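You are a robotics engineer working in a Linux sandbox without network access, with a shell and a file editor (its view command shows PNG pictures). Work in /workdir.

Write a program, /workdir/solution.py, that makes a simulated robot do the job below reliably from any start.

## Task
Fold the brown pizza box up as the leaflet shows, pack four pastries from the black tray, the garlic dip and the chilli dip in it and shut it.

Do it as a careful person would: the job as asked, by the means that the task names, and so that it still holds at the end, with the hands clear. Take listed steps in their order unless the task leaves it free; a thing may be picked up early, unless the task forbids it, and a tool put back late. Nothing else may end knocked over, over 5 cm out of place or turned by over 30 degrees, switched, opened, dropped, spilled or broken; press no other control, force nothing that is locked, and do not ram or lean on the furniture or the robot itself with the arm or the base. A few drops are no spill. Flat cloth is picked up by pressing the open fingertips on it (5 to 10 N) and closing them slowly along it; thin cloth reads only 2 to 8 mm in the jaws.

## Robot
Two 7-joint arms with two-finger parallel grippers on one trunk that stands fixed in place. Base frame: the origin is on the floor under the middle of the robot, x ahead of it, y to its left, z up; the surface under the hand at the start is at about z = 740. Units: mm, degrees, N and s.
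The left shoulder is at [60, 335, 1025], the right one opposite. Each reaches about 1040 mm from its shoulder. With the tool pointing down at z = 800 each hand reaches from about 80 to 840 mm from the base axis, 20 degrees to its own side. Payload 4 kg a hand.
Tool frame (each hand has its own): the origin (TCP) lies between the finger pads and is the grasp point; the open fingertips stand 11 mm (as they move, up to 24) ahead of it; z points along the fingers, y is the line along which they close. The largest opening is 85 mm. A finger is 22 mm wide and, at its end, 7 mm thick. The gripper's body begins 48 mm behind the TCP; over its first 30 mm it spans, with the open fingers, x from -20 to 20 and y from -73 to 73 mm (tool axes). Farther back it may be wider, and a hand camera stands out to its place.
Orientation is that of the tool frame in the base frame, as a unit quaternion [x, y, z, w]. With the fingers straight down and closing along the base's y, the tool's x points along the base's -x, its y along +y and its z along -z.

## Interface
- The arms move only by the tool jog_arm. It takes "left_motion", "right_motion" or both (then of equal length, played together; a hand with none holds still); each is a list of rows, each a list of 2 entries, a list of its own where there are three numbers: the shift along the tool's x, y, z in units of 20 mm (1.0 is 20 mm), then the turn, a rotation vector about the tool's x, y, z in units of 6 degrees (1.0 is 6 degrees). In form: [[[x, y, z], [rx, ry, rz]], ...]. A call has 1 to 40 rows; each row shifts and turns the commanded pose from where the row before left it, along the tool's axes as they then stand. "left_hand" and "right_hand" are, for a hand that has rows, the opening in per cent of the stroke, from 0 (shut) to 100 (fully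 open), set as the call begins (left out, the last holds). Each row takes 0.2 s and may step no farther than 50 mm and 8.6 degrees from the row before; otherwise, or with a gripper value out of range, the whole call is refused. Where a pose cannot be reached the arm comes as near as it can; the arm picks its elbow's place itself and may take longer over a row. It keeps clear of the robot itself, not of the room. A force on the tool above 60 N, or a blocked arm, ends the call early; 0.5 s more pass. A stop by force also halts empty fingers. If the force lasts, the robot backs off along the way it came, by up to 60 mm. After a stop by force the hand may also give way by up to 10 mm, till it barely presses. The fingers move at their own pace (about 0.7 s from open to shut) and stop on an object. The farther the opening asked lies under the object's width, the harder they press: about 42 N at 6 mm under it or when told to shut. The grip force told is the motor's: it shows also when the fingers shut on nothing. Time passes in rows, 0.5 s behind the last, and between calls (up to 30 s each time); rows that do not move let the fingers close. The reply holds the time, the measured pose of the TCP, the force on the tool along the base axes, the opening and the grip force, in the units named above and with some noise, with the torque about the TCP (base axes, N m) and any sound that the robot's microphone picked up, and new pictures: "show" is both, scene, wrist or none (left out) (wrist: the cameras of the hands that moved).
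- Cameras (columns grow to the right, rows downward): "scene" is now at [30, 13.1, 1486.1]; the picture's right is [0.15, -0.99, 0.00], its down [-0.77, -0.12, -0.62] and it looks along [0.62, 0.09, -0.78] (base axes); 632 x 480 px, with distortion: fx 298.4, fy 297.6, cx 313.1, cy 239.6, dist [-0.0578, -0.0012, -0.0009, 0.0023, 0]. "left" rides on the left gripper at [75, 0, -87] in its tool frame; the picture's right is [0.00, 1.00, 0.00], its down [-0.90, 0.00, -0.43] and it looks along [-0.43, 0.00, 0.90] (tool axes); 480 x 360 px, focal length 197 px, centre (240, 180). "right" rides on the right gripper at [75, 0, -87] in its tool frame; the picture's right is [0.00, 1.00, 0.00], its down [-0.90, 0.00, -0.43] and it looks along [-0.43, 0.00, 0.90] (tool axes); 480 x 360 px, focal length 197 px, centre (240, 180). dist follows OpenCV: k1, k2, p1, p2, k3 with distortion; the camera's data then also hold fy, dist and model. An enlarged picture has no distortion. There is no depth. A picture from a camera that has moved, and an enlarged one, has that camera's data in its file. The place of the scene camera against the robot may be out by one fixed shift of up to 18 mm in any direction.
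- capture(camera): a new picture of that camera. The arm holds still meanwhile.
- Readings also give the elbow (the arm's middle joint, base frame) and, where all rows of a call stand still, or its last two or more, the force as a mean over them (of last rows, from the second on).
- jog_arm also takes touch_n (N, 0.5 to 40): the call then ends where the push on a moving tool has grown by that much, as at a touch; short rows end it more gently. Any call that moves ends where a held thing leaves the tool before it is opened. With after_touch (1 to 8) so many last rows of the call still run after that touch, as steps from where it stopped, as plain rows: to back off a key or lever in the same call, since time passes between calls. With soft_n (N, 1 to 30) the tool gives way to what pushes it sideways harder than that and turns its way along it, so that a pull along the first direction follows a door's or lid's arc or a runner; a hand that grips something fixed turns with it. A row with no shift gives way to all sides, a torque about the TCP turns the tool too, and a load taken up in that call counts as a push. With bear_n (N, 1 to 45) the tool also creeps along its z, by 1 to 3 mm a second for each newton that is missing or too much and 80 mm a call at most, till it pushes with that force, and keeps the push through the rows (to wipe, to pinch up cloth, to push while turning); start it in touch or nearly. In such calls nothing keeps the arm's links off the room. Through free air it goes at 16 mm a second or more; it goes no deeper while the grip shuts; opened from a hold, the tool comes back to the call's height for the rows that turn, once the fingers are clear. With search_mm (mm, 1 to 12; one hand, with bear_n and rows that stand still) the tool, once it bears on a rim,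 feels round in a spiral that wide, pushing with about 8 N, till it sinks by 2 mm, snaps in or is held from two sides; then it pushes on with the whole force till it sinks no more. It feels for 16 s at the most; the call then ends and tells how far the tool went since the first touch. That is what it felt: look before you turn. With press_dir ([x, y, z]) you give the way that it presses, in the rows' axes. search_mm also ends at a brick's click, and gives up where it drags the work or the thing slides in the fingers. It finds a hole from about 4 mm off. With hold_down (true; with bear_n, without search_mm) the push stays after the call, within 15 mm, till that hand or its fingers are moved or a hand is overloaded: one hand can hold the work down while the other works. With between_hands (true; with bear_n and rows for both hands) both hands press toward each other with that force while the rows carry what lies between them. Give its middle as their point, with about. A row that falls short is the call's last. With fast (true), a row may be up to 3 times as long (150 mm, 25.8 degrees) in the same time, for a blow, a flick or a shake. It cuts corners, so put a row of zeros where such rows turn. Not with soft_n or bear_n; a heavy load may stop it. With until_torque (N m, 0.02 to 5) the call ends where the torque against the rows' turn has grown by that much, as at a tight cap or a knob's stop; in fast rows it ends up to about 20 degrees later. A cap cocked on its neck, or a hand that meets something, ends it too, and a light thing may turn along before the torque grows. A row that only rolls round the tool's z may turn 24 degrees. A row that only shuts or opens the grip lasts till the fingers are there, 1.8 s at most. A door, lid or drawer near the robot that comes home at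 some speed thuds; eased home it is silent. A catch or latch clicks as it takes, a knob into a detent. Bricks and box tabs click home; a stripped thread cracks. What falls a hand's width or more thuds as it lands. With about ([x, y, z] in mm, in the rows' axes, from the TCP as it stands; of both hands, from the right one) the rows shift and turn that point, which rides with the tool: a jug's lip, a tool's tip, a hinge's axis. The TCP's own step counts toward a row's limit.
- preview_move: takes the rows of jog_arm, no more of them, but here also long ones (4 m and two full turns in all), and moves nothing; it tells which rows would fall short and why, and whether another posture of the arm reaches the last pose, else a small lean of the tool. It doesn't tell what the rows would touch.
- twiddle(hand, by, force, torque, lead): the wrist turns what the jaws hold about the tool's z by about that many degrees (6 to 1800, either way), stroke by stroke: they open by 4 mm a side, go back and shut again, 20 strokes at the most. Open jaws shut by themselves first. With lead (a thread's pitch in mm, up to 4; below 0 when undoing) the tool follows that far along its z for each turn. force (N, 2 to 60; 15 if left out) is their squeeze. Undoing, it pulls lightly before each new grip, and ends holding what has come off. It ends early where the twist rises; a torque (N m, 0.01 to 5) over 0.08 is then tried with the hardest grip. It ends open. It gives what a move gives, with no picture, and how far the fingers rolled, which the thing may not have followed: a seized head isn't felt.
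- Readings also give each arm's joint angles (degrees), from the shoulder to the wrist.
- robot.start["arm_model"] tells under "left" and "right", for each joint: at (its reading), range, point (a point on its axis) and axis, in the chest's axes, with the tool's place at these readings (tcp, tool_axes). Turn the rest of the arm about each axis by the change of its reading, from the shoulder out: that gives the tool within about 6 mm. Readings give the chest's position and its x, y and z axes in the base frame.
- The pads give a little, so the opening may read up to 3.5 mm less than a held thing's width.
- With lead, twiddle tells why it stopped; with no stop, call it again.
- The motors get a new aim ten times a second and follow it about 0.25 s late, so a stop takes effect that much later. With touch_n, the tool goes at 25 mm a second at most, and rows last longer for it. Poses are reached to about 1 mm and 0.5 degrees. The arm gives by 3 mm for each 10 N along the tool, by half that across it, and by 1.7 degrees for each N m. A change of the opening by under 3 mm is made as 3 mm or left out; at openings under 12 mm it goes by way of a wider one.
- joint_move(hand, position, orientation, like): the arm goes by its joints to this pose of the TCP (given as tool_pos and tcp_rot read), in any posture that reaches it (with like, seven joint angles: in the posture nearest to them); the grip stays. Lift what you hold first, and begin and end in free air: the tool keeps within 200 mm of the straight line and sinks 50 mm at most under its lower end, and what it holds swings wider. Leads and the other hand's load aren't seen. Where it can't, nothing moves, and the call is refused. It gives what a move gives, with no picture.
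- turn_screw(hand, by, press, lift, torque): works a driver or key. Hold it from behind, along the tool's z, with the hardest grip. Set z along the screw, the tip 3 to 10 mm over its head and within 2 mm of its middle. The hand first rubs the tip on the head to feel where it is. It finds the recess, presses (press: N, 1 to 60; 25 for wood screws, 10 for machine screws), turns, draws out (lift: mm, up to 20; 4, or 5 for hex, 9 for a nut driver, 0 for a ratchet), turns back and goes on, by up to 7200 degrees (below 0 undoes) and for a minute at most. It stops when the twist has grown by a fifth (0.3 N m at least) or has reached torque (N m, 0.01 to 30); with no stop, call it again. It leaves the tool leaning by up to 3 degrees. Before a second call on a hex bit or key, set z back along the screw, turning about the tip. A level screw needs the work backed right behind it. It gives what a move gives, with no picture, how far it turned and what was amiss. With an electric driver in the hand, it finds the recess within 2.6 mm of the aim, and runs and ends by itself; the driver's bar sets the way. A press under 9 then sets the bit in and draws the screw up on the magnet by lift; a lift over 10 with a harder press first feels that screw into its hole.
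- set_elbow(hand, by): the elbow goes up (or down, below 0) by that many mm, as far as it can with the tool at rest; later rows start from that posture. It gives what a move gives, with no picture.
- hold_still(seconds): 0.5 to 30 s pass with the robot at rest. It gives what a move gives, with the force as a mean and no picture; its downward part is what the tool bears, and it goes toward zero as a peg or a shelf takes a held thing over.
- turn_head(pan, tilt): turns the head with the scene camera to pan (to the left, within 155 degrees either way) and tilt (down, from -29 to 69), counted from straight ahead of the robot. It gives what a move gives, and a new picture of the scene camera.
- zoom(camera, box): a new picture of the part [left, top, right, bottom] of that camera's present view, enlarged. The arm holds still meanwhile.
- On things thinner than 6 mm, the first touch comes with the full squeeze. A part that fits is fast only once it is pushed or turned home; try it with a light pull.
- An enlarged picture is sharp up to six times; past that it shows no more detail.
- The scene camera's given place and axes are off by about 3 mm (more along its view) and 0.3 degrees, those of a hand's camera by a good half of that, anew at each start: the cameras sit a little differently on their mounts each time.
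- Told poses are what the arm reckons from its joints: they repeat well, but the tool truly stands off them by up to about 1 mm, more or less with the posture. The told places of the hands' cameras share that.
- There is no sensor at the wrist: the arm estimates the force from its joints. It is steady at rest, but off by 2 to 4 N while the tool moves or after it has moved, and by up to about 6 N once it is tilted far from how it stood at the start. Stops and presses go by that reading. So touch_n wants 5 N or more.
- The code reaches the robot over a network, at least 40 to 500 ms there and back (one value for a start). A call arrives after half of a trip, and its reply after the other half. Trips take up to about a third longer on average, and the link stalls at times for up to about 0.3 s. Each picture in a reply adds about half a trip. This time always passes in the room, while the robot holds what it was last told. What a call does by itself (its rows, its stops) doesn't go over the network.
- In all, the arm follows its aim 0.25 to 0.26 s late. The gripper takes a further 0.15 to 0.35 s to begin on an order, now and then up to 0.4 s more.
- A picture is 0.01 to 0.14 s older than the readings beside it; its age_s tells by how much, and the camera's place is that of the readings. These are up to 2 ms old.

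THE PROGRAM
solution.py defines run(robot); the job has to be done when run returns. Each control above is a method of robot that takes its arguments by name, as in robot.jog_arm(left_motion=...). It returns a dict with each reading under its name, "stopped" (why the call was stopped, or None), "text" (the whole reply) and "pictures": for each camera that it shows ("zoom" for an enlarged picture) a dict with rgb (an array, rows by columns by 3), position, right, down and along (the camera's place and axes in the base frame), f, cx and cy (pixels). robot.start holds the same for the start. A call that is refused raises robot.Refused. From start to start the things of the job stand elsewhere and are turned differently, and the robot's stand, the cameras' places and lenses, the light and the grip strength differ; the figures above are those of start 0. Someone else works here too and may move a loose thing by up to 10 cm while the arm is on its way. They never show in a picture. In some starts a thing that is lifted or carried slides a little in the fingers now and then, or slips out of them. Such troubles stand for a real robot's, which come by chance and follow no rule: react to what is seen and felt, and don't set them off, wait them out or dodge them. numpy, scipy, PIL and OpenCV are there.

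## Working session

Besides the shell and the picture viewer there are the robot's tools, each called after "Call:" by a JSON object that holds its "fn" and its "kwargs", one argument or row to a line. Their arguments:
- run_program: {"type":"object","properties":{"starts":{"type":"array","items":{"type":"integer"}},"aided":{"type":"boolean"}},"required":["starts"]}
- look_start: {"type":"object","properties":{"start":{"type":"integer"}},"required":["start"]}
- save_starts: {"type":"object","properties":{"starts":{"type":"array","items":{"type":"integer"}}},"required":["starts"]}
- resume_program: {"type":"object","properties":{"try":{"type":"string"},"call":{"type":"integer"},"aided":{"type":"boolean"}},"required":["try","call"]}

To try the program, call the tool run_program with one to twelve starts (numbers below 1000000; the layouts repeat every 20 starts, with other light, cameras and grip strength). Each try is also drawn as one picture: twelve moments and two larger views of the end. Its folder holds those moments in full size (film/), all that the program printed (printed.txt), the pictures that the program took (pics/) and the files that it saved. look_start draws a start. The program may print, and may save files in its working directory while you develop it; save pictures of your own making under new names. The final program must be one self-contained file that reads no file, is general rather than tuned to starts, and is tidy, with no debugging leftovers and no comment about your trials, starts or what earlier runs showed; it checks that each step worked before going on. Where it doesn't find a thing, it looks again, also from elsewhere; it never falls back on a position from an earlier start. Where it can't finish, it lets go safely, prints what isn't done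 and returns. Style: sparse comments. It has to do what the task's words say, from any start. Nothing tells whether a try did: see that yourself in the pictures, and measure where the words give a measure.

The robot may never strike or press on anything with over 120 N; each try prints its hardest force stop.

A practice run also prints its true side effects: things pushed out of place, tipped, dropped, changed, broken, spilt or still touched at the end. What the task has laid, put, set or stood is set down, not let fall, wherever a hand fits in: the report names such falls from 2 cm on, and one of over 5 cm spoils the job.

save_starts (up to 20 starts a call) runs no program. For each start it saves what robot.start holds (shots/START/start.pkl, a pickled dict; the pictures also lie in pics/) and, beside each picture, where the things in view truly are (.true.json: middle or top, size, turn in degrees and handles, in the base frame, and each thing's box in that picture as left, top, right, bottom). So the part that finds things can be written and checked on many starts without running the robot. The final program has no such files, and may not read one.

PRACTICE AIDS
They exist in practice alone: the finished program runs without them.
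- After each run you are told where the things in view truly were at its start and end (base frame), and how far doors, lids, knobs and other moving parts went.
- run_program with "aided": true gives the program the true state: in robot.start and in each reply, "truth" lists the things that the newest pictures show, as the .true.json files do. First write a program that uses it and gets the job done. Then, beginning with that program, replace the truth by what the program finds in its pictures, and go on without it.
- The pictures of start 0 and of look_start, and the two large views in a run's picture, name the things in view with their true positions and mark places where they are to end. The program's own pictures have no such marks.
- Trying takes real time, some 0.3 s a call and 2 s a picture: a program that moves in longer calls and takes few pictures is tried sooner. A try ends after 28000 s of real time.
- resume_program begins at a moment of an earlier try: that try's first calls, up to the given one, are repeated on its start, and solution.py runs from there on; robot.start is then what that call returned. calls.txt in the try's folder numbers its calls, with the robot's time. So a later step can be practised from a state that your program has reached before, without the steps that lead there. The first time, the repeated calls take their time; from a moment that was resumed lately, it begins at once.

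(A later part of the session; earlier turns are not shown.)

```bash
cd /workdir && ls && wc -l src/*
```

```text
__pycache__
callat.py
dev
mk.sh
mont.py
pics
runs
shots
show_true.py
solution.py
src
src_v1
start0
  183 src/a_geom.py
  248 src/b_vision.py
  158 src/c_robot.py
  805 src/d_job.py
 1394 total
```

```bash
cd /workdir && cat src/a_geom.py src/b_vision.py
```

```text
"""Folds the pizza box, packs four pastries and two dips in it and shuts it."""
import contextlib
import functools
import itertools

import cv2
import numpy as np
from scipy.spatial.transform import Rotation

X, Y, Z = np.eye(3)
TABLE = 740.
PLATE = 163.  # The front edge of the robot's own plate, which is level with the table.
CARD = 2.6
HANDS = ('left', 'right')
SIDE = {'left': 1, 'right': -1}


class Trouble(Exception):
    """A step did not work."""


def V(*values):
    return np.array(values, float)


def norm(v):
    return np.linalg.norm(v, axis=-1)


def unit(v):
    return v / (norm(v)[..., None] + 1e-12)


def sin(degrees):
    return np.sin(np.radians(degrees))


def cos(degrees):
    return np.cos(np.radians(degrees))


def heading(v):
    return np.degrees(np.arctan2(v[1], v[0]))


def wrap(degrees, period=360):
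    return (degrees + period / 2) % period - period / 2


def rot(axis, degrees):
    return Rotation.from_rotvec(unit(axis) * np.radians(degrees)).as_matrix()


def span(half, step):
    return np.arange(-int(half / step), int(half / step) + 1) * step


# A tool pose is [x, y, z, azimuth of the hand's camera, lean of the wrist to +x, to +y].

def orient(azimuth, lean_x=0., lean_y=0.):
    return rot(V(-lean_y, lean_x, 0), np.hypot(lean_x, lean_y)) @ rot(Z, azimuth) @ np.diag([1., -1., -1.])


def posed(position, R, near):
    """The pose of this position and rotation matrix whose azimuth is nearest to `near`."""
    lean = -unit(R[:2, 2]) * np.degrees(np.arccos(min(1, -R[2, 2])))
    azimuth = -heading(orient(0, *lean).T @ R[:, 0])
    return np.r_[position, near + wrap(azimuth - near), lean]


def tips(width):
    """How far the fingertips stand ahead of the TCP at this opening."""
    return np.sqrt(57.15 ** 2 - (width / 2 - 5) ** 2) - 32.6


def pose(point, azimuth, lean=(0, 0), at=(0, 0, tips(0))):
    """The pose that puts the tool's point `at` on `point`."""
    return np.r_[V(*point) - orient(azimuth, *lean) @ V(*at), azimuth, lean]


def shift(tool, offset):
    return tool + np.r_[offset, 0, 0, 0]


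def drawn_back(tool, distance):
    return shift(tool, -distance * orient(*tool[3:])[:, 2])


class Frame:
    """The box's floor: x to the far side, y to the front wall, which is on the left if front is 1."""

    def __init__(self, x, y, yaw, front):
        self.centre, self.yaw, self.front = V(x, y, TABLE), yaw, front
        self.axes = rot(Z, yaw) @ np.diag([1., front, 1.])

    def vec(self, x, y, z=0):
        return self.axes @ V(x, y, z)

    def point(self, x, y, z=0):
        return self.centre + self.vec(x, y, z)

    def place(self, points):
        return self.centre + points @ self.axes.T

    def local(self, points):
        return (points - self.centre) @ self.axes

    def pose(self, point, azimuth, lean=(0, 0), at=(0, 0, tips(0))):
        return pose(self.point(*point), self.yaw + self.front * azimuth, self.vec(*lean)[:2],
                    (at[0], self.front * at[1], at[2]))

    def moved(self, x, y, yaw=0):
        return Frame(self.centre[0] + x, self.centre[1] + y, self.yaw + yaw, self.front)

    def facing(self, front):
        return Frame(*self.centre[:2], self.yaw, front)


def blank():
    """Panel -> (parent, direction away from its crease, flat outline that begins with the crease)."""
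    def across(half0, y0, half1, y1):
        return [(half0, y0), (-half0, y0), (-half1, y1), (half1, y1)]
    panels = {'floor': (None, (0, 1), across(101.5, -81.5, 101.5, 81.5)),
              'front': ('floor', (0, 1), across(103, 81.5, 103, 133)),
              'rim': ('front', (0, 1), across(99, 133, 99, 140)),
              'inner': ('rim', (0, 1), across(99, 140, 95.7, 188.4)),
              'back': ('floor', (0, -1), across(103, -81.5, 103, -132.5)),
              'lid': ('back', (0, -1), across(96.5, -132.5, 96.5, -285.5)),
              'flap': ('lid', (0, -1), across(92, -285.5, 80.5, -328.5))}
    side = V((101.5, -78.3), (101.5, 78.3), (153, 78.3), (153, -78.3))
    ear = V((105.5, 78.3), (151.3, 78.3), (151.3, 117.6), (141, 138.2), (105.5, 138.2))
    wing = V((96.5, -279), (96.5, -139), (110, -143.2), (121.7, -153), (131.6, -168), (140.7, -185), (140.7, -262.4))
    for where, sx in (('far', 1), ('near', -1)):
        panels[f'{where} side'] = ('floor', (sx, 0), side * (sx, 1))
        panels[f'{where} wing'] = ('lid', (sx, 0), wing * (sx, 1))
        for end, sy in (('front', 1), ('back', -1)):
            panels[f'{where} {end} ear'] = (f'{where} side', (0, sy), ear * (sx, sy))
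    return {name: (parent, V(*out, 0), np.c_[V(*outline), np.full(len(outline), CARD / 2)])
            for name, (parent, out, outline) in panels.items()}


PANELS = blank()


def folded(angles):
    """Panel -> (rotation, offset) that take it from the flat blank to these crease angles."""
    placed = {}
    for name, (parent, out, outline) in PANELS.items():
        R, t = placed[parent] if parent else (np.eye(3), np.zeros(3))
        turn = rot(np.cross(out, Z), angles.get(name, 0))
        placed[name] = R @ turn, t + R @ (outline[0] - turn @ outline[0])
    return placed


def corners(angles, names):
    return np.vstack([PANELS[name][2] @ R.T + t for name, (R, t) in folded(angles).items() if name in names])


def dotted(a, b, step=10):
    count = max(1, round(norm(b - a) / step))
    return a + (b - a) * ((np.arange(count) + .5) / count)[:, None]


def outward(outline):
    """The outward normals of a flat convex outline's edges."""
    normals = unit(np.cross(np.roll(outline, -1, 0) - outline, Z))
    return normals * np.sign(((outline - outline.mean(0)) * normals).sum(1))[:, None]


def cut_edges(name):
    """Points on a panel's cut edges and the outward normals there."""
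    outline = PANELS[name][2]
    creases = [(out, own[0]) for child, (parent, out, own) in PANELS.items() if parent and name in (child, parent)]
    edges = [(a, b, n) for a, b, n in zip(outline, np.roll(outline, -1, 0), outward(outline))
             if all(abs((a - at) @ out) + abs((b - at) @ out) > 1 for out, at in creases)]
    if name == 'floor':
        edges = [(V(37.5 * sx, y, CARD / 2), V(74.6 * sx, y, CARD / 2), n)
                 for sx in (1, -1) for y, n in ((73.6, Y), (77.6, -Y))]
    rows = V(*[(p, n) for a, b, n in edges for p in dotted(a, b)]).reshape(-1, 2, 3)
    return rows[:, 0], rows[:, 1]


EDGES = {name: cut_edges(name) for name in PANELS}


class View:
    """A picture without distortion, and maps of its sharp edges in twelve directions."""

    def __init__(self, picture, fix=None):
        self.rgb, self.f, self.middle = picture['rgb'], picture['f'], V(picture['cx'], picture['cy'])
        self.eye, self.axes = V(*picture['position']), V(picture['right'], picture['down'], picture['along'])
        self.maps = {}
        if fix is not None:
            self.correct(fix)

    def correct(self, fix):
        self.eye, self.axes = fix[0] @ self.eye + fix[1], self.axes @ fix[0].T

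    def project(self, points):
        seen = (points - self.eye) @ self.axes.T
        return self.middle + self.f * seen[..., :2] / seen[..., 2:]

    def sample(self, picture, grid):
        uv = self.project(grid).astype(np.float32)
        return cv2.remap(picture, uv[..., 0], uv[..., 1], cv2.INTER_LINEAR).astype(np.float32)

    def plan(self, xs, ys, z=TABLE):
        """The picture laid on a level plane (rows along x, columns along y), and where it is valid."""
        grid = np.stack(np.broadcast_arrays(xs[:, None], ys, z), -1)
        uv = self.project(grid)
        return self.sample(self.rgb, grid), ((uv >= 0) & (uv <= V(*self.rgb.shape[1::-1]) - 1)).all(-1)

    def grain(self):
        light = np.log(self.rgb[..., 0].astype(np.float32) + 25)
        return cv2.GaussianBlur(np.hypot(*np.gradient(light)), (0, 0), 1.2)

    def edges(self, slack):
        if 0 not in self.maps:
            light, maps = np.log(self.rgb.astype(np.float32) + 25), []
            v, u = np.mgrid[-7:8, -7:8]
            for angle in range(0, 180, 15):
                along, across = u * cos(angle) + v * sin(angle), v * cos(angle) - u * sin(angle)
                kernel = across * np.exp(-(across / .8) ** 2 / 2 - (along / 3) ** 2 / 2)
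                slope = cv2.filter2D(light, -1, (kernel / (kernel * across).sum()).astype(np.float32))
                slope = np.sqrt(cv2.transform(slope * slope, np.ones((1, 3))))
                usual = cv2.GaussianBlur(slope, (0, 0), 3.5)
                maps.append((slope - usual) / (usual + .008))
            self.maps[0] = np.pad(maps, ((0, 0), (1, 1), (1, 1)))
        if slack not in self.maps:
            wide = [cv2.dilate(m, np.ones((2 * slack + 1,) * 2)) for m in self.maps[0]]
            self.maps[slack] = np.array([m - cv2.GaussianBlur(m, (0, 0), 3 + 3 * slack) for m in wide])
        return self.maps[slack]

    def response(self, points, tangents, offsets=np.zeros((1, 3)), slack=0):
        """How strongly an edge shows at each point, for each offset of the points."""
        maps = self.edges(slack)
        run = self.project(points + tangents) - self.project(points)
        way = np.round(heading(run.T) / 15).astype(int) % 12
        uv = np.clip(self.project(points + offsets[:, None]) + 1, 0, V(*maps.shape[:0:-1]) - 1.001)
        if slack:
            u, v = np.moveaxis((uv + .5).astype(int), -1, 0)
            return maps[way, v, u]
        (u, v), (a, b) = np.moveaxis(uv.astype(int), -1, 0), np.moveaxis(uv % 1, -1, 0)
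        return ((maps[way, v, u] * (1 - a) + maps[way, v, u + 1] * a) * (1 - b)
                + (maps[way, v + 1, u] * (1 - a) + maps[way, v + 1, u + 1] * a) * b)


def lines(angles, eye, names):
    """Points and tangents, in the box's frame, of the edges of these panels that the eye can see."""
    placed, points, tangents = folded(angles), [], []
    for name in names:
        R, t = placed[name]
        parent, _, outline = PANELS[name]
        at, out, up = EDGES[name][0] @ R.T + t, EDGES[name][1] @ R.T, R[:, 2]
        sight = eye - R @ outline[0] - t
        skin = np.sign(sight @ up) * up * CARD / 2
        cut_shows = (unit(eye - at) * out).sum(1) > .15
        points += [at + skin, at[cut_shows] - skin]
        tangents += [np.cross(out, up), np.cross(out, up)[cut_shows]]
        if parent and abs(angles.get(name, 0)) > 35:
            at, below = dotted(*outline[:2]) @ R.T + t, placed[parent][0][:, 2]
            inside = min(sight @ up, sight @ below) > 0
            points.append(at + unit(up + below) * CARD / 2 * (1.4 if inside else -1))
            tangents.append(np.tile(unit(at[1] - at[0]), (len(at), 1)))
    points, tangents = np.vstack(points), np.vstack(tangents)
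    rays, visible = unit(eye - points), np.ones(len(points), bool)
    for name, (R, t) in placed.items():
        outline, p, ray = PANELS[name][2], (points - t) @ R, rays @ R
        way = (CARD / 2 - p[:, 2]) / (ray[:, 2] + 1e-9)
        inside = (((p + way[:, None] * ray)[:, None] - outline) * outward(outline)).sum(2).max(1) < 0
        visible &= ~(inside & (way > 0) & (abs(p[:, 2] - CARD / 2) > 1.2 * CARD / 2))
    return points[visible], tangents[visible]


def search(view, box, angles, names, reach, turns, step):
    """The frame, on a grid round this one, that fits the picture best."""
    points, tangents = lines(angles, box.local(view.eye), names)
    offsets = V(*itertools.product(span(reach, step), span(reach, step), [0]))
    slack = int(np.ceil(.5 * step * view.f / norm(view.eye - box.centre)))
    best = (-np.inf, box)
    for turn in turns:
        turned = box.moved(0, 0, turn)
        scores = view.response(turned.place(points), tangents @ turned.axes.T, offsets, slack).mean(1)
        if scores.max() > best[0]:
            best = scores.max(), turned.moved(*offsets[scores.argmax(), :2])
    return best[1]


def refine(view, box, angles, names, depth=False):
    """The nearest best frame and its score; with depth it may also leave the table along the line of sight."""
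    points, tangents = lines(angles, box.local(view.eye), names)
    sight, lift = unit(view.eye - box.centre), np.zeros(3)
    for step in (1.5, 1.5, 1, 1, .5, .5, .25, .25):
        offsets = V(*[V(x, y, 0) + 4 * z * sight
                      for x, y, z in itertools.product((0, -1, 1), (0, -1, 1), (0, -1, 1) if depth else [0])]) * step
        turned = [box.moved(0, 0, turn * step * .3) for turn in (0, -1, 1)]
        scores = V(*[view.response(f.place(points), tangents @ f.axes.T, offsets + lift).mean(1) for f in turned])
        i, j = np.unravel_index(scores.argmax(), scores.shape)
        box, lift = turned[i].moved(*offsets[j, :2]), lift + offsets[j, 2] * Z
    return box, scores.max(), lift[2]


def fit(view, box, angles, names, reach, turn, depth=False):
    """Looks for the box within this reach and turn of a frame."""
    if reach > 30:
        box, reach, turn = search(view, box, angles, names, reach, span(turn, 2.5), 5), 8, 3
    return refine(view, search(view, box, angles, names, reach, span(turn, .75), 2), angles, names, depth)


def family(name):
    return [name] + [n for child, panel in PANELS.items() if panel[0] == name for n in family(child)]


def match(view, box, angles, names):
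    points, tangents = lines(angles, box.local(view.eye), names)
    return view.response(box.place(points), tangents @ box.axes.T).sum() / (len(points) + 8)


def crest(view, box, angles, names):
    """How strongly the flutes show along those cut edges of these panels that face up."""
    placed, points = folded(angles), []
    for name in names:
        (R, t), (at, out) = placed[name], EDGES[name]
        points.append(at[out @ R[2] > .6] @ R.T + t)
    return np.sqrt(view.sample(view.grain, box.place(np.vstack(points))[None])).mean()


def gauge(view, box, angles, ranges, names, score=match):
    """The angles with the creases in `ranges` set to what fits the edges of these panels best."""
    trials = [{**angles, **dict(zip(ranges, values))} for values in itertools.product(*ranges.values())]
    return max(trials, key=lambda trial: score(view, box, trial, names))


def table_edge(view):
    """The x of the table's near edge."""
    xs = np.arange(165., 520)
    picture, valid = view.plan(xs, span(550, 5))
    light = np.log(picture[..., 0] + 10)
    rise = np.mean(np.clip(light[4:] - light[:-4], -.3, .3) * (valid[4:] & valid[:-4]), 1)
    first = rise.argmax()
    if rise[first] < .04:
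        raise Trouble("the table's edge was not found")
    return xs[2 + first + np.flatnonzero(rise[first:first + 20] > .4 * rise[first])[-1] - 2]


class Room:
    """How far each place on the table is from the things that stand on it."""
    STEP = 2.5

    def __init__(self, view, edge):
        xs, ys = np.arange(edge + 8, edge + 600, self.STEP), span(650, self.STEP)
        picture, valid = view.plan(xs, ys, TABLE + 6)
        warmth = cv2.blur(picture[..., 0] - picture[..., 2], (2, 2))
        plain = np.uint8(valid & (warmth < .35 * np.median(warmth[valid])))
        plain, taken = cv2.morphologyEx(plain, cv2.MORPH_OPEN, np.ones((3, 3))), np.zeros_like(plain)
        for outline in cv2.findContours(plain, cv2.RETR_EXTERNAL, cv2.CHAIN_APPROX_SIMPLE)[0]:
            if cv2.contourArea(outline) * self.STEP ** 2 > 4000:
                cv2.fillConvexPoly(taken, cv2.convexHull(outline), 1)
        taken = np.pad(taken, ((80, 0), (0, 0)))
        outside, inside = (cv2.distanceTransform(mask, cv2.DIST_L2, 5) for mask in (1 - taken, taken))
        self.corner, self.free = V(xs[0] - 80 * self.STEP, ys[0]), (outside - inside) * self.STEP

    def clearance(self, points):
        cells = np.clip((points[..., :2] - self.corner) / self.STEP + .5, 0, V(*self.free.shape) - 1).astype(int)
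        return self.free[cells[..., 0], cells[..., 1]].min(-1)


def peaks(score, least, apart):
    found, score = [], score.copy()
    while score.max() > least and len(found) < 14:
        i, j = np.unravel_index(score.argmax(), score.shape)
        found.append((i, j))
        cv2.circle(score, (int(j), int(i)), apart, -1, -1)
    return found


def striped(view, thing):
    """Whether three dark stripes, no redder than the crust between them, lie across this place."""
    slant, across = np.meshgrid(span(25.3, 2.1), span(9, 3), indexing='ij')
    grid = np.stack([slant - .45 * across, across, 0 * across], -1) @ rot(Z, thing[2]).T + V(*thing[:2], TABLE + 25)
    profile = view.sample(view.rgb, grid).mean(1) + 1
    red, yellowness = profile[:, 0], profile[:, 1] / profile[:, 0]
    dark = [k + red[k:k + 3].argmin() for k in (3, 11, 19)]
    contrast = np.log((np.minimum(red[:-1:8], red[8::8]) + 20) / (red[dark] + 20))
    tint = yellowness[dark] - np.maximum(yellowness[:-1:8], yellowness[8::8])
    return contrast.min() > .2 and tint.min() > -.09


def find_pastries(view, xs, ys):
    """(x, y, heading of the long axis) of each pastry, known by its three slanted stripes."""
    step = xs[1] - xs[0]
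    picture, valid = view.plan(xs, ys, TABLE + 25)
    light = np.log(picture[..., 0] + 20)
    golden = (picture[..., 0] - picture[..., 2]) / (picture.sum(2) + 30)
    x, y = np.meshgrid(span(32, step), span(32, step), indexing='ij')
    turns, scores = np.arange(0, 180, 7.5), []
    for turn in turns:
        along, across = x * cos(turn) + y * sin(turn), y * cos(turn) - x * sin(turn)
        slant = along + .45 * across
        top = np.float32((abs(slant) < 25) & (abs(along) < 27) & (abs(across) < 12.5))
        top /= top.sum()
        stripes = np.exp(-(wrap(slant, 16.8) / 2.2) ** 2 / 2)
        stripes = (top * stripes).sum() - stripes
        stripes = np.float32(top * stripes / np.sqrt((top * stripes ** 2).sum()))
        spread = cv2.filter2D(light ** 2, -1, top) - cv2.filter2D(light, -1, top) ** 2
        scores.append(cv2.filter2D(light, -1, stripes) / np.sqrt(abs(spread) + .006))
    scores, found = np.array(scores), []
    for i, j in peaks(scores.max(0) * valid * (cv2.GaussianBlur(golden, (0, 0), 6 / step) > .1), .5, int(30 / step)):
        k = scores[:, i, j].argmax()
        before, best, after = scores[[k - 1, k, (k + 1) % len(turns)], i, j]
        found.append(V(xs[i], ys[j], turns[k] + 3.75 * (after - before) / (2 * best - before - after + 1e-6)))
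    return [thing for thing in found if striped(view, thing)]


def find_dips(view, xs, ys, channel):
    """(x, y, 0) of each round lid of this pure colour; its print and glare are filled in."""
    step = xs[1] - xs[0]
    picture, valid = view.plan(xs, ys, TABLE + 28)
    ratio = picture[..., channel] / (np.delete(picture, channel, 2).max(2) + 12)
    coloured, lid = np.uint8(valid & (ratio > (1.8, 1.1)[channel])), np.zeros(valid.shape, np.float32)
    for outline in cv2.findContours(coloured, cv2.RETR_EXTERNAL, cv2.CHAIN_APPROX_SIMPLE)[0]:
        cv2.fillConvexPoly(lid, cv2.convexHull(outline), 1)
    radius = np.hypot(*np.meshgrid(span(30, step), span(30, step)))
    disc = np.float32(np.clip((22.5 - radius) / 2, -1, 1) * (radius < 29))
    score = cv2.filter2D(lid, -1, disc / disc[disc > 0].sum())
    return [V(xs[i], ys[j], 0) for i, j in peaks(score, .45, int(35 / step))]


def find(kind, view, xs, ys):
    return find_pastries(view, xs, ys) if kind == 'pastry' else find_dips(view, xs, ys, int(kind == 'garlic dip'))
```

```bash
cd /workdir && cat src/c_robot.py && sed -n 1,260p src/d_job.py
```

```text
def wrist_reach(hand, tool):
    return norm(tool[:3] - 309.5 * orient(*tool[3:])[:, 2] - V(60, 335 * SIDE[hand], 1025))


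def easiest(hand, options, poses):
    """The first option for which all poses(option) are within the arm's reach, else the one that comes nearest."""
    return min(options, key=lambda option: max(max(268 - reach, reach - 705, 0)
                                               for reach in (wrist_reach(hand, tool) for tool in poses(option))))


class Chain:
    """An arm's kinematics."""

    def __init__(self, model, chest):
        self.axes, self.points = unit(V(*model['axis'])), V(*model['point']) + chest
        self.at, self.range = V(*model['at']), V(*model['range'])
        self.tcp, self.tool = V(*model['tcp']) + chest, V(*model['tool_axes']).T

    def forward(self, joints):
        R, t, points, axes = np.eye(3), np.zeros(3), [], []
        for axis, point, angle in zip(self.axes, self.points, joints - self.at):
            points.append(R @ point + t)
            axes.append(R @ axis)
            turn = rot(axis, angle)
            R, t = R @ turn, t + R @ (point - turn @ point)
        tcp = R @ self.tcp + t
        return tcp, R @ self.tool, np.vstack([np.cross(axes, tcp - points).T, np.transpose(axes)])

    def solve(self, tool, joints):
        weights = V(1, 1, 1, 300, 300, 300)
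        for _ in range(80):
            tcp, R, J = self.forward(joints)
            J = J * weights[:, None]
            error = np.r_[tool[:3] - tcp, Rotation.from_matrix(orient(*tool[3:]) @ R.T).as_rotvec()] * weights
            change = np.degrees(J.T @ np.linalg.solve(J @ J.T + 25 * np.eye(6), error))
            joints = np.clip(joints + change * 15 / max(15, abs(change).max()), *self.range.T)
            if abs(change).max() < .1:
                break
        return joints


class Arms:
    """Moves the hands through poses in the base frame."""

    def __init__(self, robot):
        self.robot, self.read, self.clicks = robot, dict(robot.start), 0
        self.chains = {hand: Chain(robot.start['arm_model'][hand], V(*self.read['chest position'])) for hand in HANDS}
        self.aim = {hand: V(0, 0, 0, -35 * SIDE[hand], 0, 0) for hand in HANDS}
        self.taken_at = {}
        for hand in HANDS:
            self.sync(hand)

    def call(self, control, **arguments):
        reply = getattr(self.robot, control)(**arguments)
        self.read.update(reply)
        self.clicks += sum(line.count('click') for line in reply['text'].split('\n') if 'heard' in line)
        return reply

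    def measured(self, hand):
        R = Rotation.from_quat(self.read[hand + '_tcp_rot']).as_matrix()
        return posed(self.read[hand + '_tool_pos'], R, self.aim[hand][3])

    def sync(self, hand):
        self.aim[hand] = self.measured(hand)

    def width(self, hand):
        return self.read[hand + '_grip_width']

    def force(self, hand):
        return norm(V(*self.read[hand + '_force']))

    def lag(self, hand):
        return norm(self.measured(hand)[:3] - self.aim[hand][:3])

    def squeeze(self, hand):
        return self.read[hand + '_finger_force']

    def pressing(self, hand, tool, force):
        """The aim that makes the springy arm push with this force when the tool is held at this pose."""
        chain = self.chains[hand]
        _, R, J = chain.forward(chain.solve(tool, V(*self.read[hand + '_joint angles'])))
        give = J[:3] @ np.diag(V(.82, 1.13, 1.25, .6, 2.1, 2.6, 0) * 1e-6) @ J[:3].T + R @ np.diag([.1, .1, .29]) @ R.T
        return shift(tool, give @ force)

    def swing(self, hand, tool):
        """Goes to the pose by the joints, with the elbow up."""
        side = SIDE[hand]
        bearing = heading(tool[:2] - V(60, 335 * side))
        like = self.chains[hand].solve(tool, V(-bearing * side, 30, 0, 85, 0, 65, (bearing - tool[3]) * side))
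        self.call('joint_move', hand=hand, position=tool[:3].tolist(), like=like.tolist(),
                  orientation=Rotation.from_matrix(orient(*tool[3:])).as_quat().tolist())
        self.aim[hand] = tool

    def row(self, hand, tool):
        R, step = orient(*self.aim[hand][3:]), tool[:3] - self.aim[hand][:3]
        self.aim[hand] = tool
        return [(R.T @ step / 20).tolist(), (Rotation.from_matrix(R.T @ orient(*tool[3:])).as_rotvec(True) / 6).tolist()]

    def go(self, ways, step=46, turn=8.2, widths=None, **options):
        """Takes each hand through its poses, by at most so many mm and degrees a row."""
        hands, count = list(ways), max(map(len, ways.values()))
        marks = np.stack([[self.aim[hand], *way] + [way[-1]] * (count - len(way)) for hand, way in ways.items()], 1)
        path = []
        for a, b in zip(marks, marks[1:]):
            change = b - a
            rows = max(norm(change[:, :3]).max() / step, (abs(change[:, 3]) + norm(change[:, 4:])).max() / turn)
            path += list(np.linspace(a, b, int(rows - 1e-6) + 2)[1:])
        options.update({hand + '_hand': width / .85 for hand, width in (widths or {}).items() if width is not None})
        while path:
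            part, path = path[:40], path[40:]
            motions = {hand + '_motion': [self.row(hand, tools[i]) for tools in part] for i, hand in enumerate(hands)}
            reply = self.call('jog_arm', **motions, **options)
            short = 'out of reach' in reply['text'] or any(self.lag(hand) > 8 + 1.1 * self.force(hand) for hand in hands)
            for hand in hands:
                free = self.aim[hand][2] > TABLE + 90 and self.force(hand) < 4.5 and hand not in self.taken_at
                if reply['stopped'] or short or free and self.lag(hand) > 2.3:
                    self.sync(hand)
            if not reply['stopped'] and not short:
                continue
            if 'left the tool' not in (reply['stopped'] or '') or any(hand in self.taken_at for hand in hands):
                raise Trouble(reply['stopped'] or 'a pose was out of reach')
            path = part + path
            now = V(*[self.aim[hand] for hand in hands])
            path = path[norm((path - now).reshape(len(path), -1)).argmin():]
            return self.go({hand: [tools[i] for tools in path] for i, hand in enumerate(hands)}, step, turn, **options)

    def move(self, hand, *way, width=None, **options):
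        self.go({hand: way}, widths={hand: width}, **options)

    def rise(self, hand, height, **options):
        self.move(hand, shift(self.aim[hand], height * Z), **options)

    def grip(self, hand, width, rows=3):
        self.move(hand, *[self.aim[hand]] * rows, width=width)

    def release(self, hand, width):
        self.taken_at.pop(hand, None)
        self.grip(hand, width)

    def wait(self, seconds):
        self.call('hold_still', seconds=seconds)

    def let_go(self):
        """Sets down what is held and draws both hands up and out."""
        for hand in sorted(HANDS, key=lambda hand: (hand in self.taken_at, -norm(self.aim[hand][4:]))):
            if hand in self.taken_at:
                level = self.taken_at.pop(hand)
                with contextlib.suppress(Trouble, self.robot.Refused):
                    self.rise(hand, min(0, level - self.aim[hand][2]), touch_n=10)
                with contextlib.suppress(Trouble, self.robot.Refused):
                    self.grip(hand, max(32, self.width(hand) + 8))
            with contextlib.suppress(Trouble, self.robot.Refused):
                if self.aim[hand][2] < TABLE + 150:
                    self.move(hand, drawn_back(self.aim[hand], 45), step=10)
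                    self.rise(hand, max(0, TABLE + 160 - self.aim[hand][2]))
            self.sync(hand)


ALL = list(PANELS)
OUTLINE = np.vstack([EDGES[name][0] for name in ALL])
# What must be clear of other things while the walls are folded, and while the lid is: card and fingers.
WALLS_ROOM = np.vstack([OUTLINE, dotted(V(-55, 202, 0), V(-25, 202, 0)), dotted(V(165, -130, 0), V(165, 130, 0))])
LID_ROOM = np.vstack([OUTLINE[OUTLINE[:, 1] < -135], dotted(V(-20, -365, 0), V(20, -365, 0)),
                      dotted(V(-105, 110, 0), V(105, 110, 0)), dotted(V(170, -270, 0), V(170, 90, 0))])
LEANS = sorted(range(-24, 25, 2), key=abs)
WIDTHS = {'pastry': 36, 'garlic dip': 44, 'chilli dip': 44}
# Kind, x, y and the hand's azimuth in the box.
SLOTS = (('pastry', -54, -32, 0), ('pastry', 50, 28, 90), ('pastry', 0, 28, 90), ('pastry', -50, 28, 90),
         ('garlic dip', 50, -44, 90), ('chilli dip', 2, -44, 0))


class Leaf:
    """A panel that a closed hand pushes round its crease from outside."""

    def __init__(self, box, crease, out, size, height=0):
        self.box, self.crease, self.out, self.size = box, V(*crease, CARD / 2 + height), V(*out, 0), size

    def along(self, angle):
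        return self.out * cos(angle) + Z * sin(angle)

    def inward(self, angle):
        return self.box.vec(*self.along(angle + 90))

    def finger(self, angle, azimuth, lean, depth=14):
        """The pose at which the fingers touch the panel at this angle, reaching `depth` past its edge."""
        R = orient(azimuth, *lean)

        def half(direction):
            return 11 * abs(R[:, 0] @ direction) + 7 * abs(R[:, 1] @ direction)
        face = max(angle, heading(-V(R[:, 2] @ self.out, R[2, 2])))
        normal = self.along(face + 90)
        edge = self.crease + self.size * self.along(angle) - CARD / 2 * self.along(angle + 90) - half(normal) * normal
        if angle < 90:
            depth = min(depth, (edge[2] - half(Z) - 3) / sin(face))
        return self.box.pose(edge - depth * self.along(face), azimuth, lean)


def fingers(thing, azimuth, opening):
    """Points on the table that open fingers cover round a thing."""
    points = V(*itertools.product((-11, 0, 11), [side * (opening / 2 + more) for side in (1, -1) for more in (0, 9)], [0]))
    return thing[:2] + (points @ rot(Z, azimuth).T)[:, :2]


def gap(points, things):
    """The least distance from these points to any of these things."""
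    least = np.inf
    for kind, thing in things:
        core, radius = ((23, 8), 10) if kind == 'pastry' else ((0, 0), 22)
        beyond = abs((points - thing[:2]) @ rot(Z, thing[2])[:2, :2]) - core
        least = min(least, norm(np.maximum(beyond, 0)).min() - radius)
    return least


class Job:
    def __init__(self, robot):
        self.arms = Arms(robot)
        self.head = self.fix = self.view = self.box = self.edge = self.room = None
        self.angles, self.overfold, self.packed = {}, {}, []
        self.retry = self.last_try = False

    @property
    def hands(self):
        """The hand by the front wall and the hand by the lid."""
        return HANDS[::self.box.front]

    def angle(self, name):
        return self.angles.get(name, 0)

    def scene(self, point, half):
        size = V(1, .75) * min(310, self.head.f * half / ((point - self.head.eye) @ self.head.axes[2]))
        middle = np.clip(self.head.project(point), size, V(*self.head.rgb.shape[1::-1]) - size)
        window = np.r_[middle - size, middle + size].astype(int).tolist()
        return View(self.arms.call('zoom', camera='scene', box=window)['pictures']['zoom'], self.fix)

    def park(self):
        for hand in sorted(HANDS, key=lambda hand: -SIDE[hand] * self.arms.aim[hand][1]):
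            self.arms.swing(hand, V(330, 520 * SIDE[hand], 1080, 0, 0, 0))

    def aside(self):
        """Takes both hands out of the camera's way."""
        ways, height = {}, TABLE + max(130, corners(self.angles, ALL)[:, 2].max() + 55)
        for hand, y in zip(self.hands, (210, -400 if self.angle('inner') else -250)):
            aim = self.arms.aim[hand]
            ways[hand] = [shift(aim, max(0, height - aim[2]) * Z),
                          np.r_[self.box.point(0, y)[:2], height, aim[3], 0, 10 * SIDE[hand]]]
        self.arms.go(ways)

    def survey(self):
        """Finds the blank, the table's edge and the things round it, and sets the scene camera by the hands' cameras."""
        arms, self.fix = self.arms, None
        self.park()
        self.head = View(arms.call('turn_head', pan=0, tilt=55)['pictures']['scene'])
        for half, reach, turn in ((430, 180, 45), (600, 320, 90)):
            view = self.scene(V(480, -20, TABLE), half)
            seen, score, _ = max((fit(view, Frame(480, 0, 0, front), {}, ALL, reach, turn) for front in (1, -1)),
                                 key=lambda found: found[1])
            if score > .45:
                break
        middle = seen.point(0, -70)
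        seen, _, lift = fit(self.scene(middle, 320), seen, {}, ALL, 12, 3, depth=True)
        table, close = self.scene(V(520, 0, TABLE), 760), []
        for turned in (self.edge_hands(seen)):
            arms.go({hand: [V(min(middle[0], 560), middle[1] + 130 * SIDE[hand], 1050,
                              -180 * SIDE[hand] * (hand == turned), 0, 0)] for hand in HANDS}, widths=dict.fromkeys(HANDS, 85))
            for hand in HANDS:
                left = 15 if (hand == 'left') == (hand == turned) else 145
                view = View(arms.call('zoom', camera=hand, box=[left, 0, left + 320, 240])['pictures']['zoom'])
                found = fit(view, seen, {}, ALL, 30, 1.5)[0]
                close.append(np.r_[found.centre[:2], found.yaw])
        close = np.array(close)
        if norm(close[:, :2] - close[:, :2].mean(0)).max() > 8:
            raise Trouble('the cameras disagree on where the blank lies')
        self.box = Frame(*close.mean(0), seen.front)
        turn = rot(Z, self.box.yaw - seen.yaw)
        self.fix = turn, self.box.centre - turn @ (seen.centre + lift * Z)
        table.correct(self.fix)
        self.edge = table_edge(table)
        self.room = Room(table, self.edge)

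    @staticmethod
    def edge_hands(box):
        """The hand that tips the blank over the table's edge, and the hand that folds the far side."""
        return HANDS[::1 if box.centre[1] < 40 else -1]

    def locate(self, unsure=()):
        """Finds the box again, by the panels whose angles are known; tells how far it has moved."""
        names = [name for name in ALL if not any(name in family(other) for other in unsure)]
        for reach, turn in ((110, 15), (200, 45)):
            self.view = self.scene(self.box.point(0, -70), reach + 200)
            near = fit(self.view, self.box, self.angles, names, 16, 3)
            far = fit(self.view, self.box, self.angles, names, reach, turn)
            box, score, _ = far if far[1] > 1.2 * near[1] else near
            moved = norm(box.centre - self.box.centre) + 2 * abs(box.yaw - self.box.yaw)
            if score > (.18 if moved < 25 else .32):
                self.box = box
                return moved
        raise Trouble('the box was not found')

    def measure(self, names, ranges):
        self.angles = gauge(self.view, self.box, self.angles, ranges, names)

    def measure_panel(self, name):
        """A low panel shows by its outline, an upright one by its cut edge."""
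        low = gauge(self.view, self.box, self.angles, {name: np.arange(0, 53, 2.)}, family(name))
        high = gauge(self.view, self.box, self.angles, {name: np.arange(50, 116.)}, [name], crest)
        for ear in family(name)[1:]:
            high = gauge(self.view, self.box, high, {ear: np.arange(-60, 120, 2.)}, [ear], crest)
        low_fit, high_fit = (match(self.view, self.box, angles, family(name)) for angles in (low, high))
        self.angles = high if high_fit > .7 * low_fit else low

    def measure_lid(self):
        """Finds out whether the box stands on its floor or lies on its lid, and how far the back wall is up."""
        start, known, found = self.box, self.angles, []
        for tipped, unsure in ((0, ['back']), (1, ['front', 'far side', 'near side'])):
            self.box, self.angles = start, {**known, 'floor': tipped * known['back']}
            with contextlib.suppress(Trouble):
                self.locate(unsure)
                trials = [{**known, 'floor': tipped * back, 'back': back} for back in np.arange(0, 66, .75)]
                angles = max(trials, key=lambda trial: match(self.view, self.box, trial, ALL))
                found.append((match(self.view, self.box, angles, ALL), self.box, angles))
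        if not found:
            raise Trouble('the box was not found')
        _, self.box, self.angles = max(found, key=lambda entry: entry[0])

    def demand(self, name, wanted, needed):
        """Checks a crease; one that sprang back too far is folded further the next time."""
        angle = self.angle(name)
        if angle < (needed if self.last_try else wanted):
            if angle > needed - 20:
                self.overfold[name] = min(14, self.overfold.get(name, 0) + (wanted + 3 - angle) / .6)
            raise Trouble(f'the {name} stands at {angle:.0f} degrees')

    def hover(self, hand, make, width=None, unsure=()):
        """Keeps the hand at the pose make(box) until the box is seen to lie still."""
        for _ in range(3):
            self.arms.move(hand, make(self.box), width=width)
            if self.locate(unsure) < 8:
                return
        raise Trouble('the box keeps moving')

    def hold(self, hand, box, spot, azimuth, lean, force=28, width=85):
        """Presses the card on the table with open fingers."""
        tool = box.pose((*spot, CARD), azimuth, lean, (0, 0, tips(width)))
        self.arms.move(hand, shift(tool, 90 * Z), width=width)
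        self.arms.move(hand, shift(tool, 8 * Z))
        self.arms.move(hand, self.arms.pressing(hand, tool, -force * Z), step=5)
        return tool

    def unhold(self, hand, tool, height=100):
        self.arms.move(hand, tool, shift(tool, 3 * Z), *[shift(tool, z * Z) for z in (6, 20, height)],
                       width=min(85, self.arms.width(hand) + 4))

    def pinch(self, hand, make, opening, least, most, unsure=()):
        self.hover(hand, lambda box: drawn_back(make(box), 70), opening, unsure)
        tool = make(self.box)
        self.arms.move(hand, tool, step=25)
        self.arms.grip(hand, 0, 4)
        self.arms.taken_at[hand] = tool[2]
        if not least < self.arms.width(hand) < most:
            raise Trouble('the wall is not between the fingers')

    def push_over(self, hand, leaf, azimuth, lean, start, end, forces, seconds, back):
        """Folds a panel well past where it is to stay, lets the crease set and eases off."""
        arms = self.arms
        arms.move(hand, *[arms.pressing(hand, leaf.finger(angle, azimuth, lean),
                                        np.interp(angle, (start, 130, max(end, 131)), forces) * leaf.inward(angle))
                          for angle in np.linspace(start, end, 16)], step=10)
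        arms.wait(seconds)
        way = [leaf.finger(angle, azimuth, lean) for angle in np.linspace(end - 10, back, 7)]
        arms.move(hand, *way, shift(way[-1], 20 * Z), shift(way[-1], 80 * Z), step=30)

    def bend(self, hand, name, leaf, azimuth, lean, end, forces, seconds, back):
        """Comes down outside a panel that already stands up a little, and folds it."""
        start = max(20, self.angle(name) - 15)
        outside = shift(leaf.finger(start, azimuth, lean), 12 * leaf.box.vec(*leaf.out))
        self.arms.move(hand, shift(outside, 75 * Z), outside, width=0)
        self.push_over(hand, leaf, azimuth, lean, start, end + self.overfold.get(name, 0), forces, seconds, back)

    def free_place(self, start, outline, xs, yaw=0):
        """The frame with the most room for this outline that the box can slide to."""
        def worth(frame):
            between = start.moved(*(frame.centre - start.centre)[:2] / 2, (frame.yaw - start.yaw) / 2)
            return (min(20, self.room.clearance(frame.place(outline))) - .03 * abs(frame.centre[1] - start.centre[1])
                    + .5 * min(5, self.room.clearance(between.place(outline))) - .04 * abs(frame.centre[0] - 480))
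        return max((Frame(x, start.centre[1] + y, yaw, start.front) for x in xs for y in span(130, 4)), key=worth)

    def work_place(self, outline):
        return self.free_place(self.box, outline, self.edge + 152 + np.arange(0, 160, 6))

    def slide_to_edge(self):
        """Drags the flat blank with both hands until its near side overhangs the table."""
        arms, holder, gap = self.arms, self.edge_hands(self.box)[0], self.edge - PLATE
        x, slack = 153 + max(self.edge - 115, PLATE + .17 * gap), np.clip(.11 * gap, 3.5, 7)

        def finger(hand, frame, height=0):
            point = frame.point(45, 165 if hand == self.hands[0] else -290, CARD + height)
            return pose(point, SIDE[holder] * (90 if hand == holder else 180))

        def hover(frame, *heights):
            return {hand: [finger(hand, frame, height) for height in heights] for hand in HANDS}

        def press(frames, force):
            return {hand: [arms.pressing(hand, finger(hand, frame), force) for frame in frames] for hand in HANDS}
        for _ in range(8):
            arms.go(hover(self.box, 35), widths=dict.fromkeys(HANDS, 0))
            if self.locate() > 12:
                continue
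            start, way = self.box, [self.box]
            for share in (.35, .7, 1):
                way.append(self.free_place(way[-1], OUTLINE, [x + (1 - share) * (start.centre[0] - x)],
                                           (1 - share) * start.yaw))
            off = way[-1].centre - start.centre
            if abs(off[0]) < slack and abs(off[1]) < 14 and abs(start.yaw) < .3 * slack:
                return arms.go(hover(start, 100))
            way = [start.moved(*1.1 * (frame.centre - start.centre)[:2], 1.1 * (frame.yaw - start.yaw)) for frame in way[1:]]
            arms.go(hover(start, 6))
```

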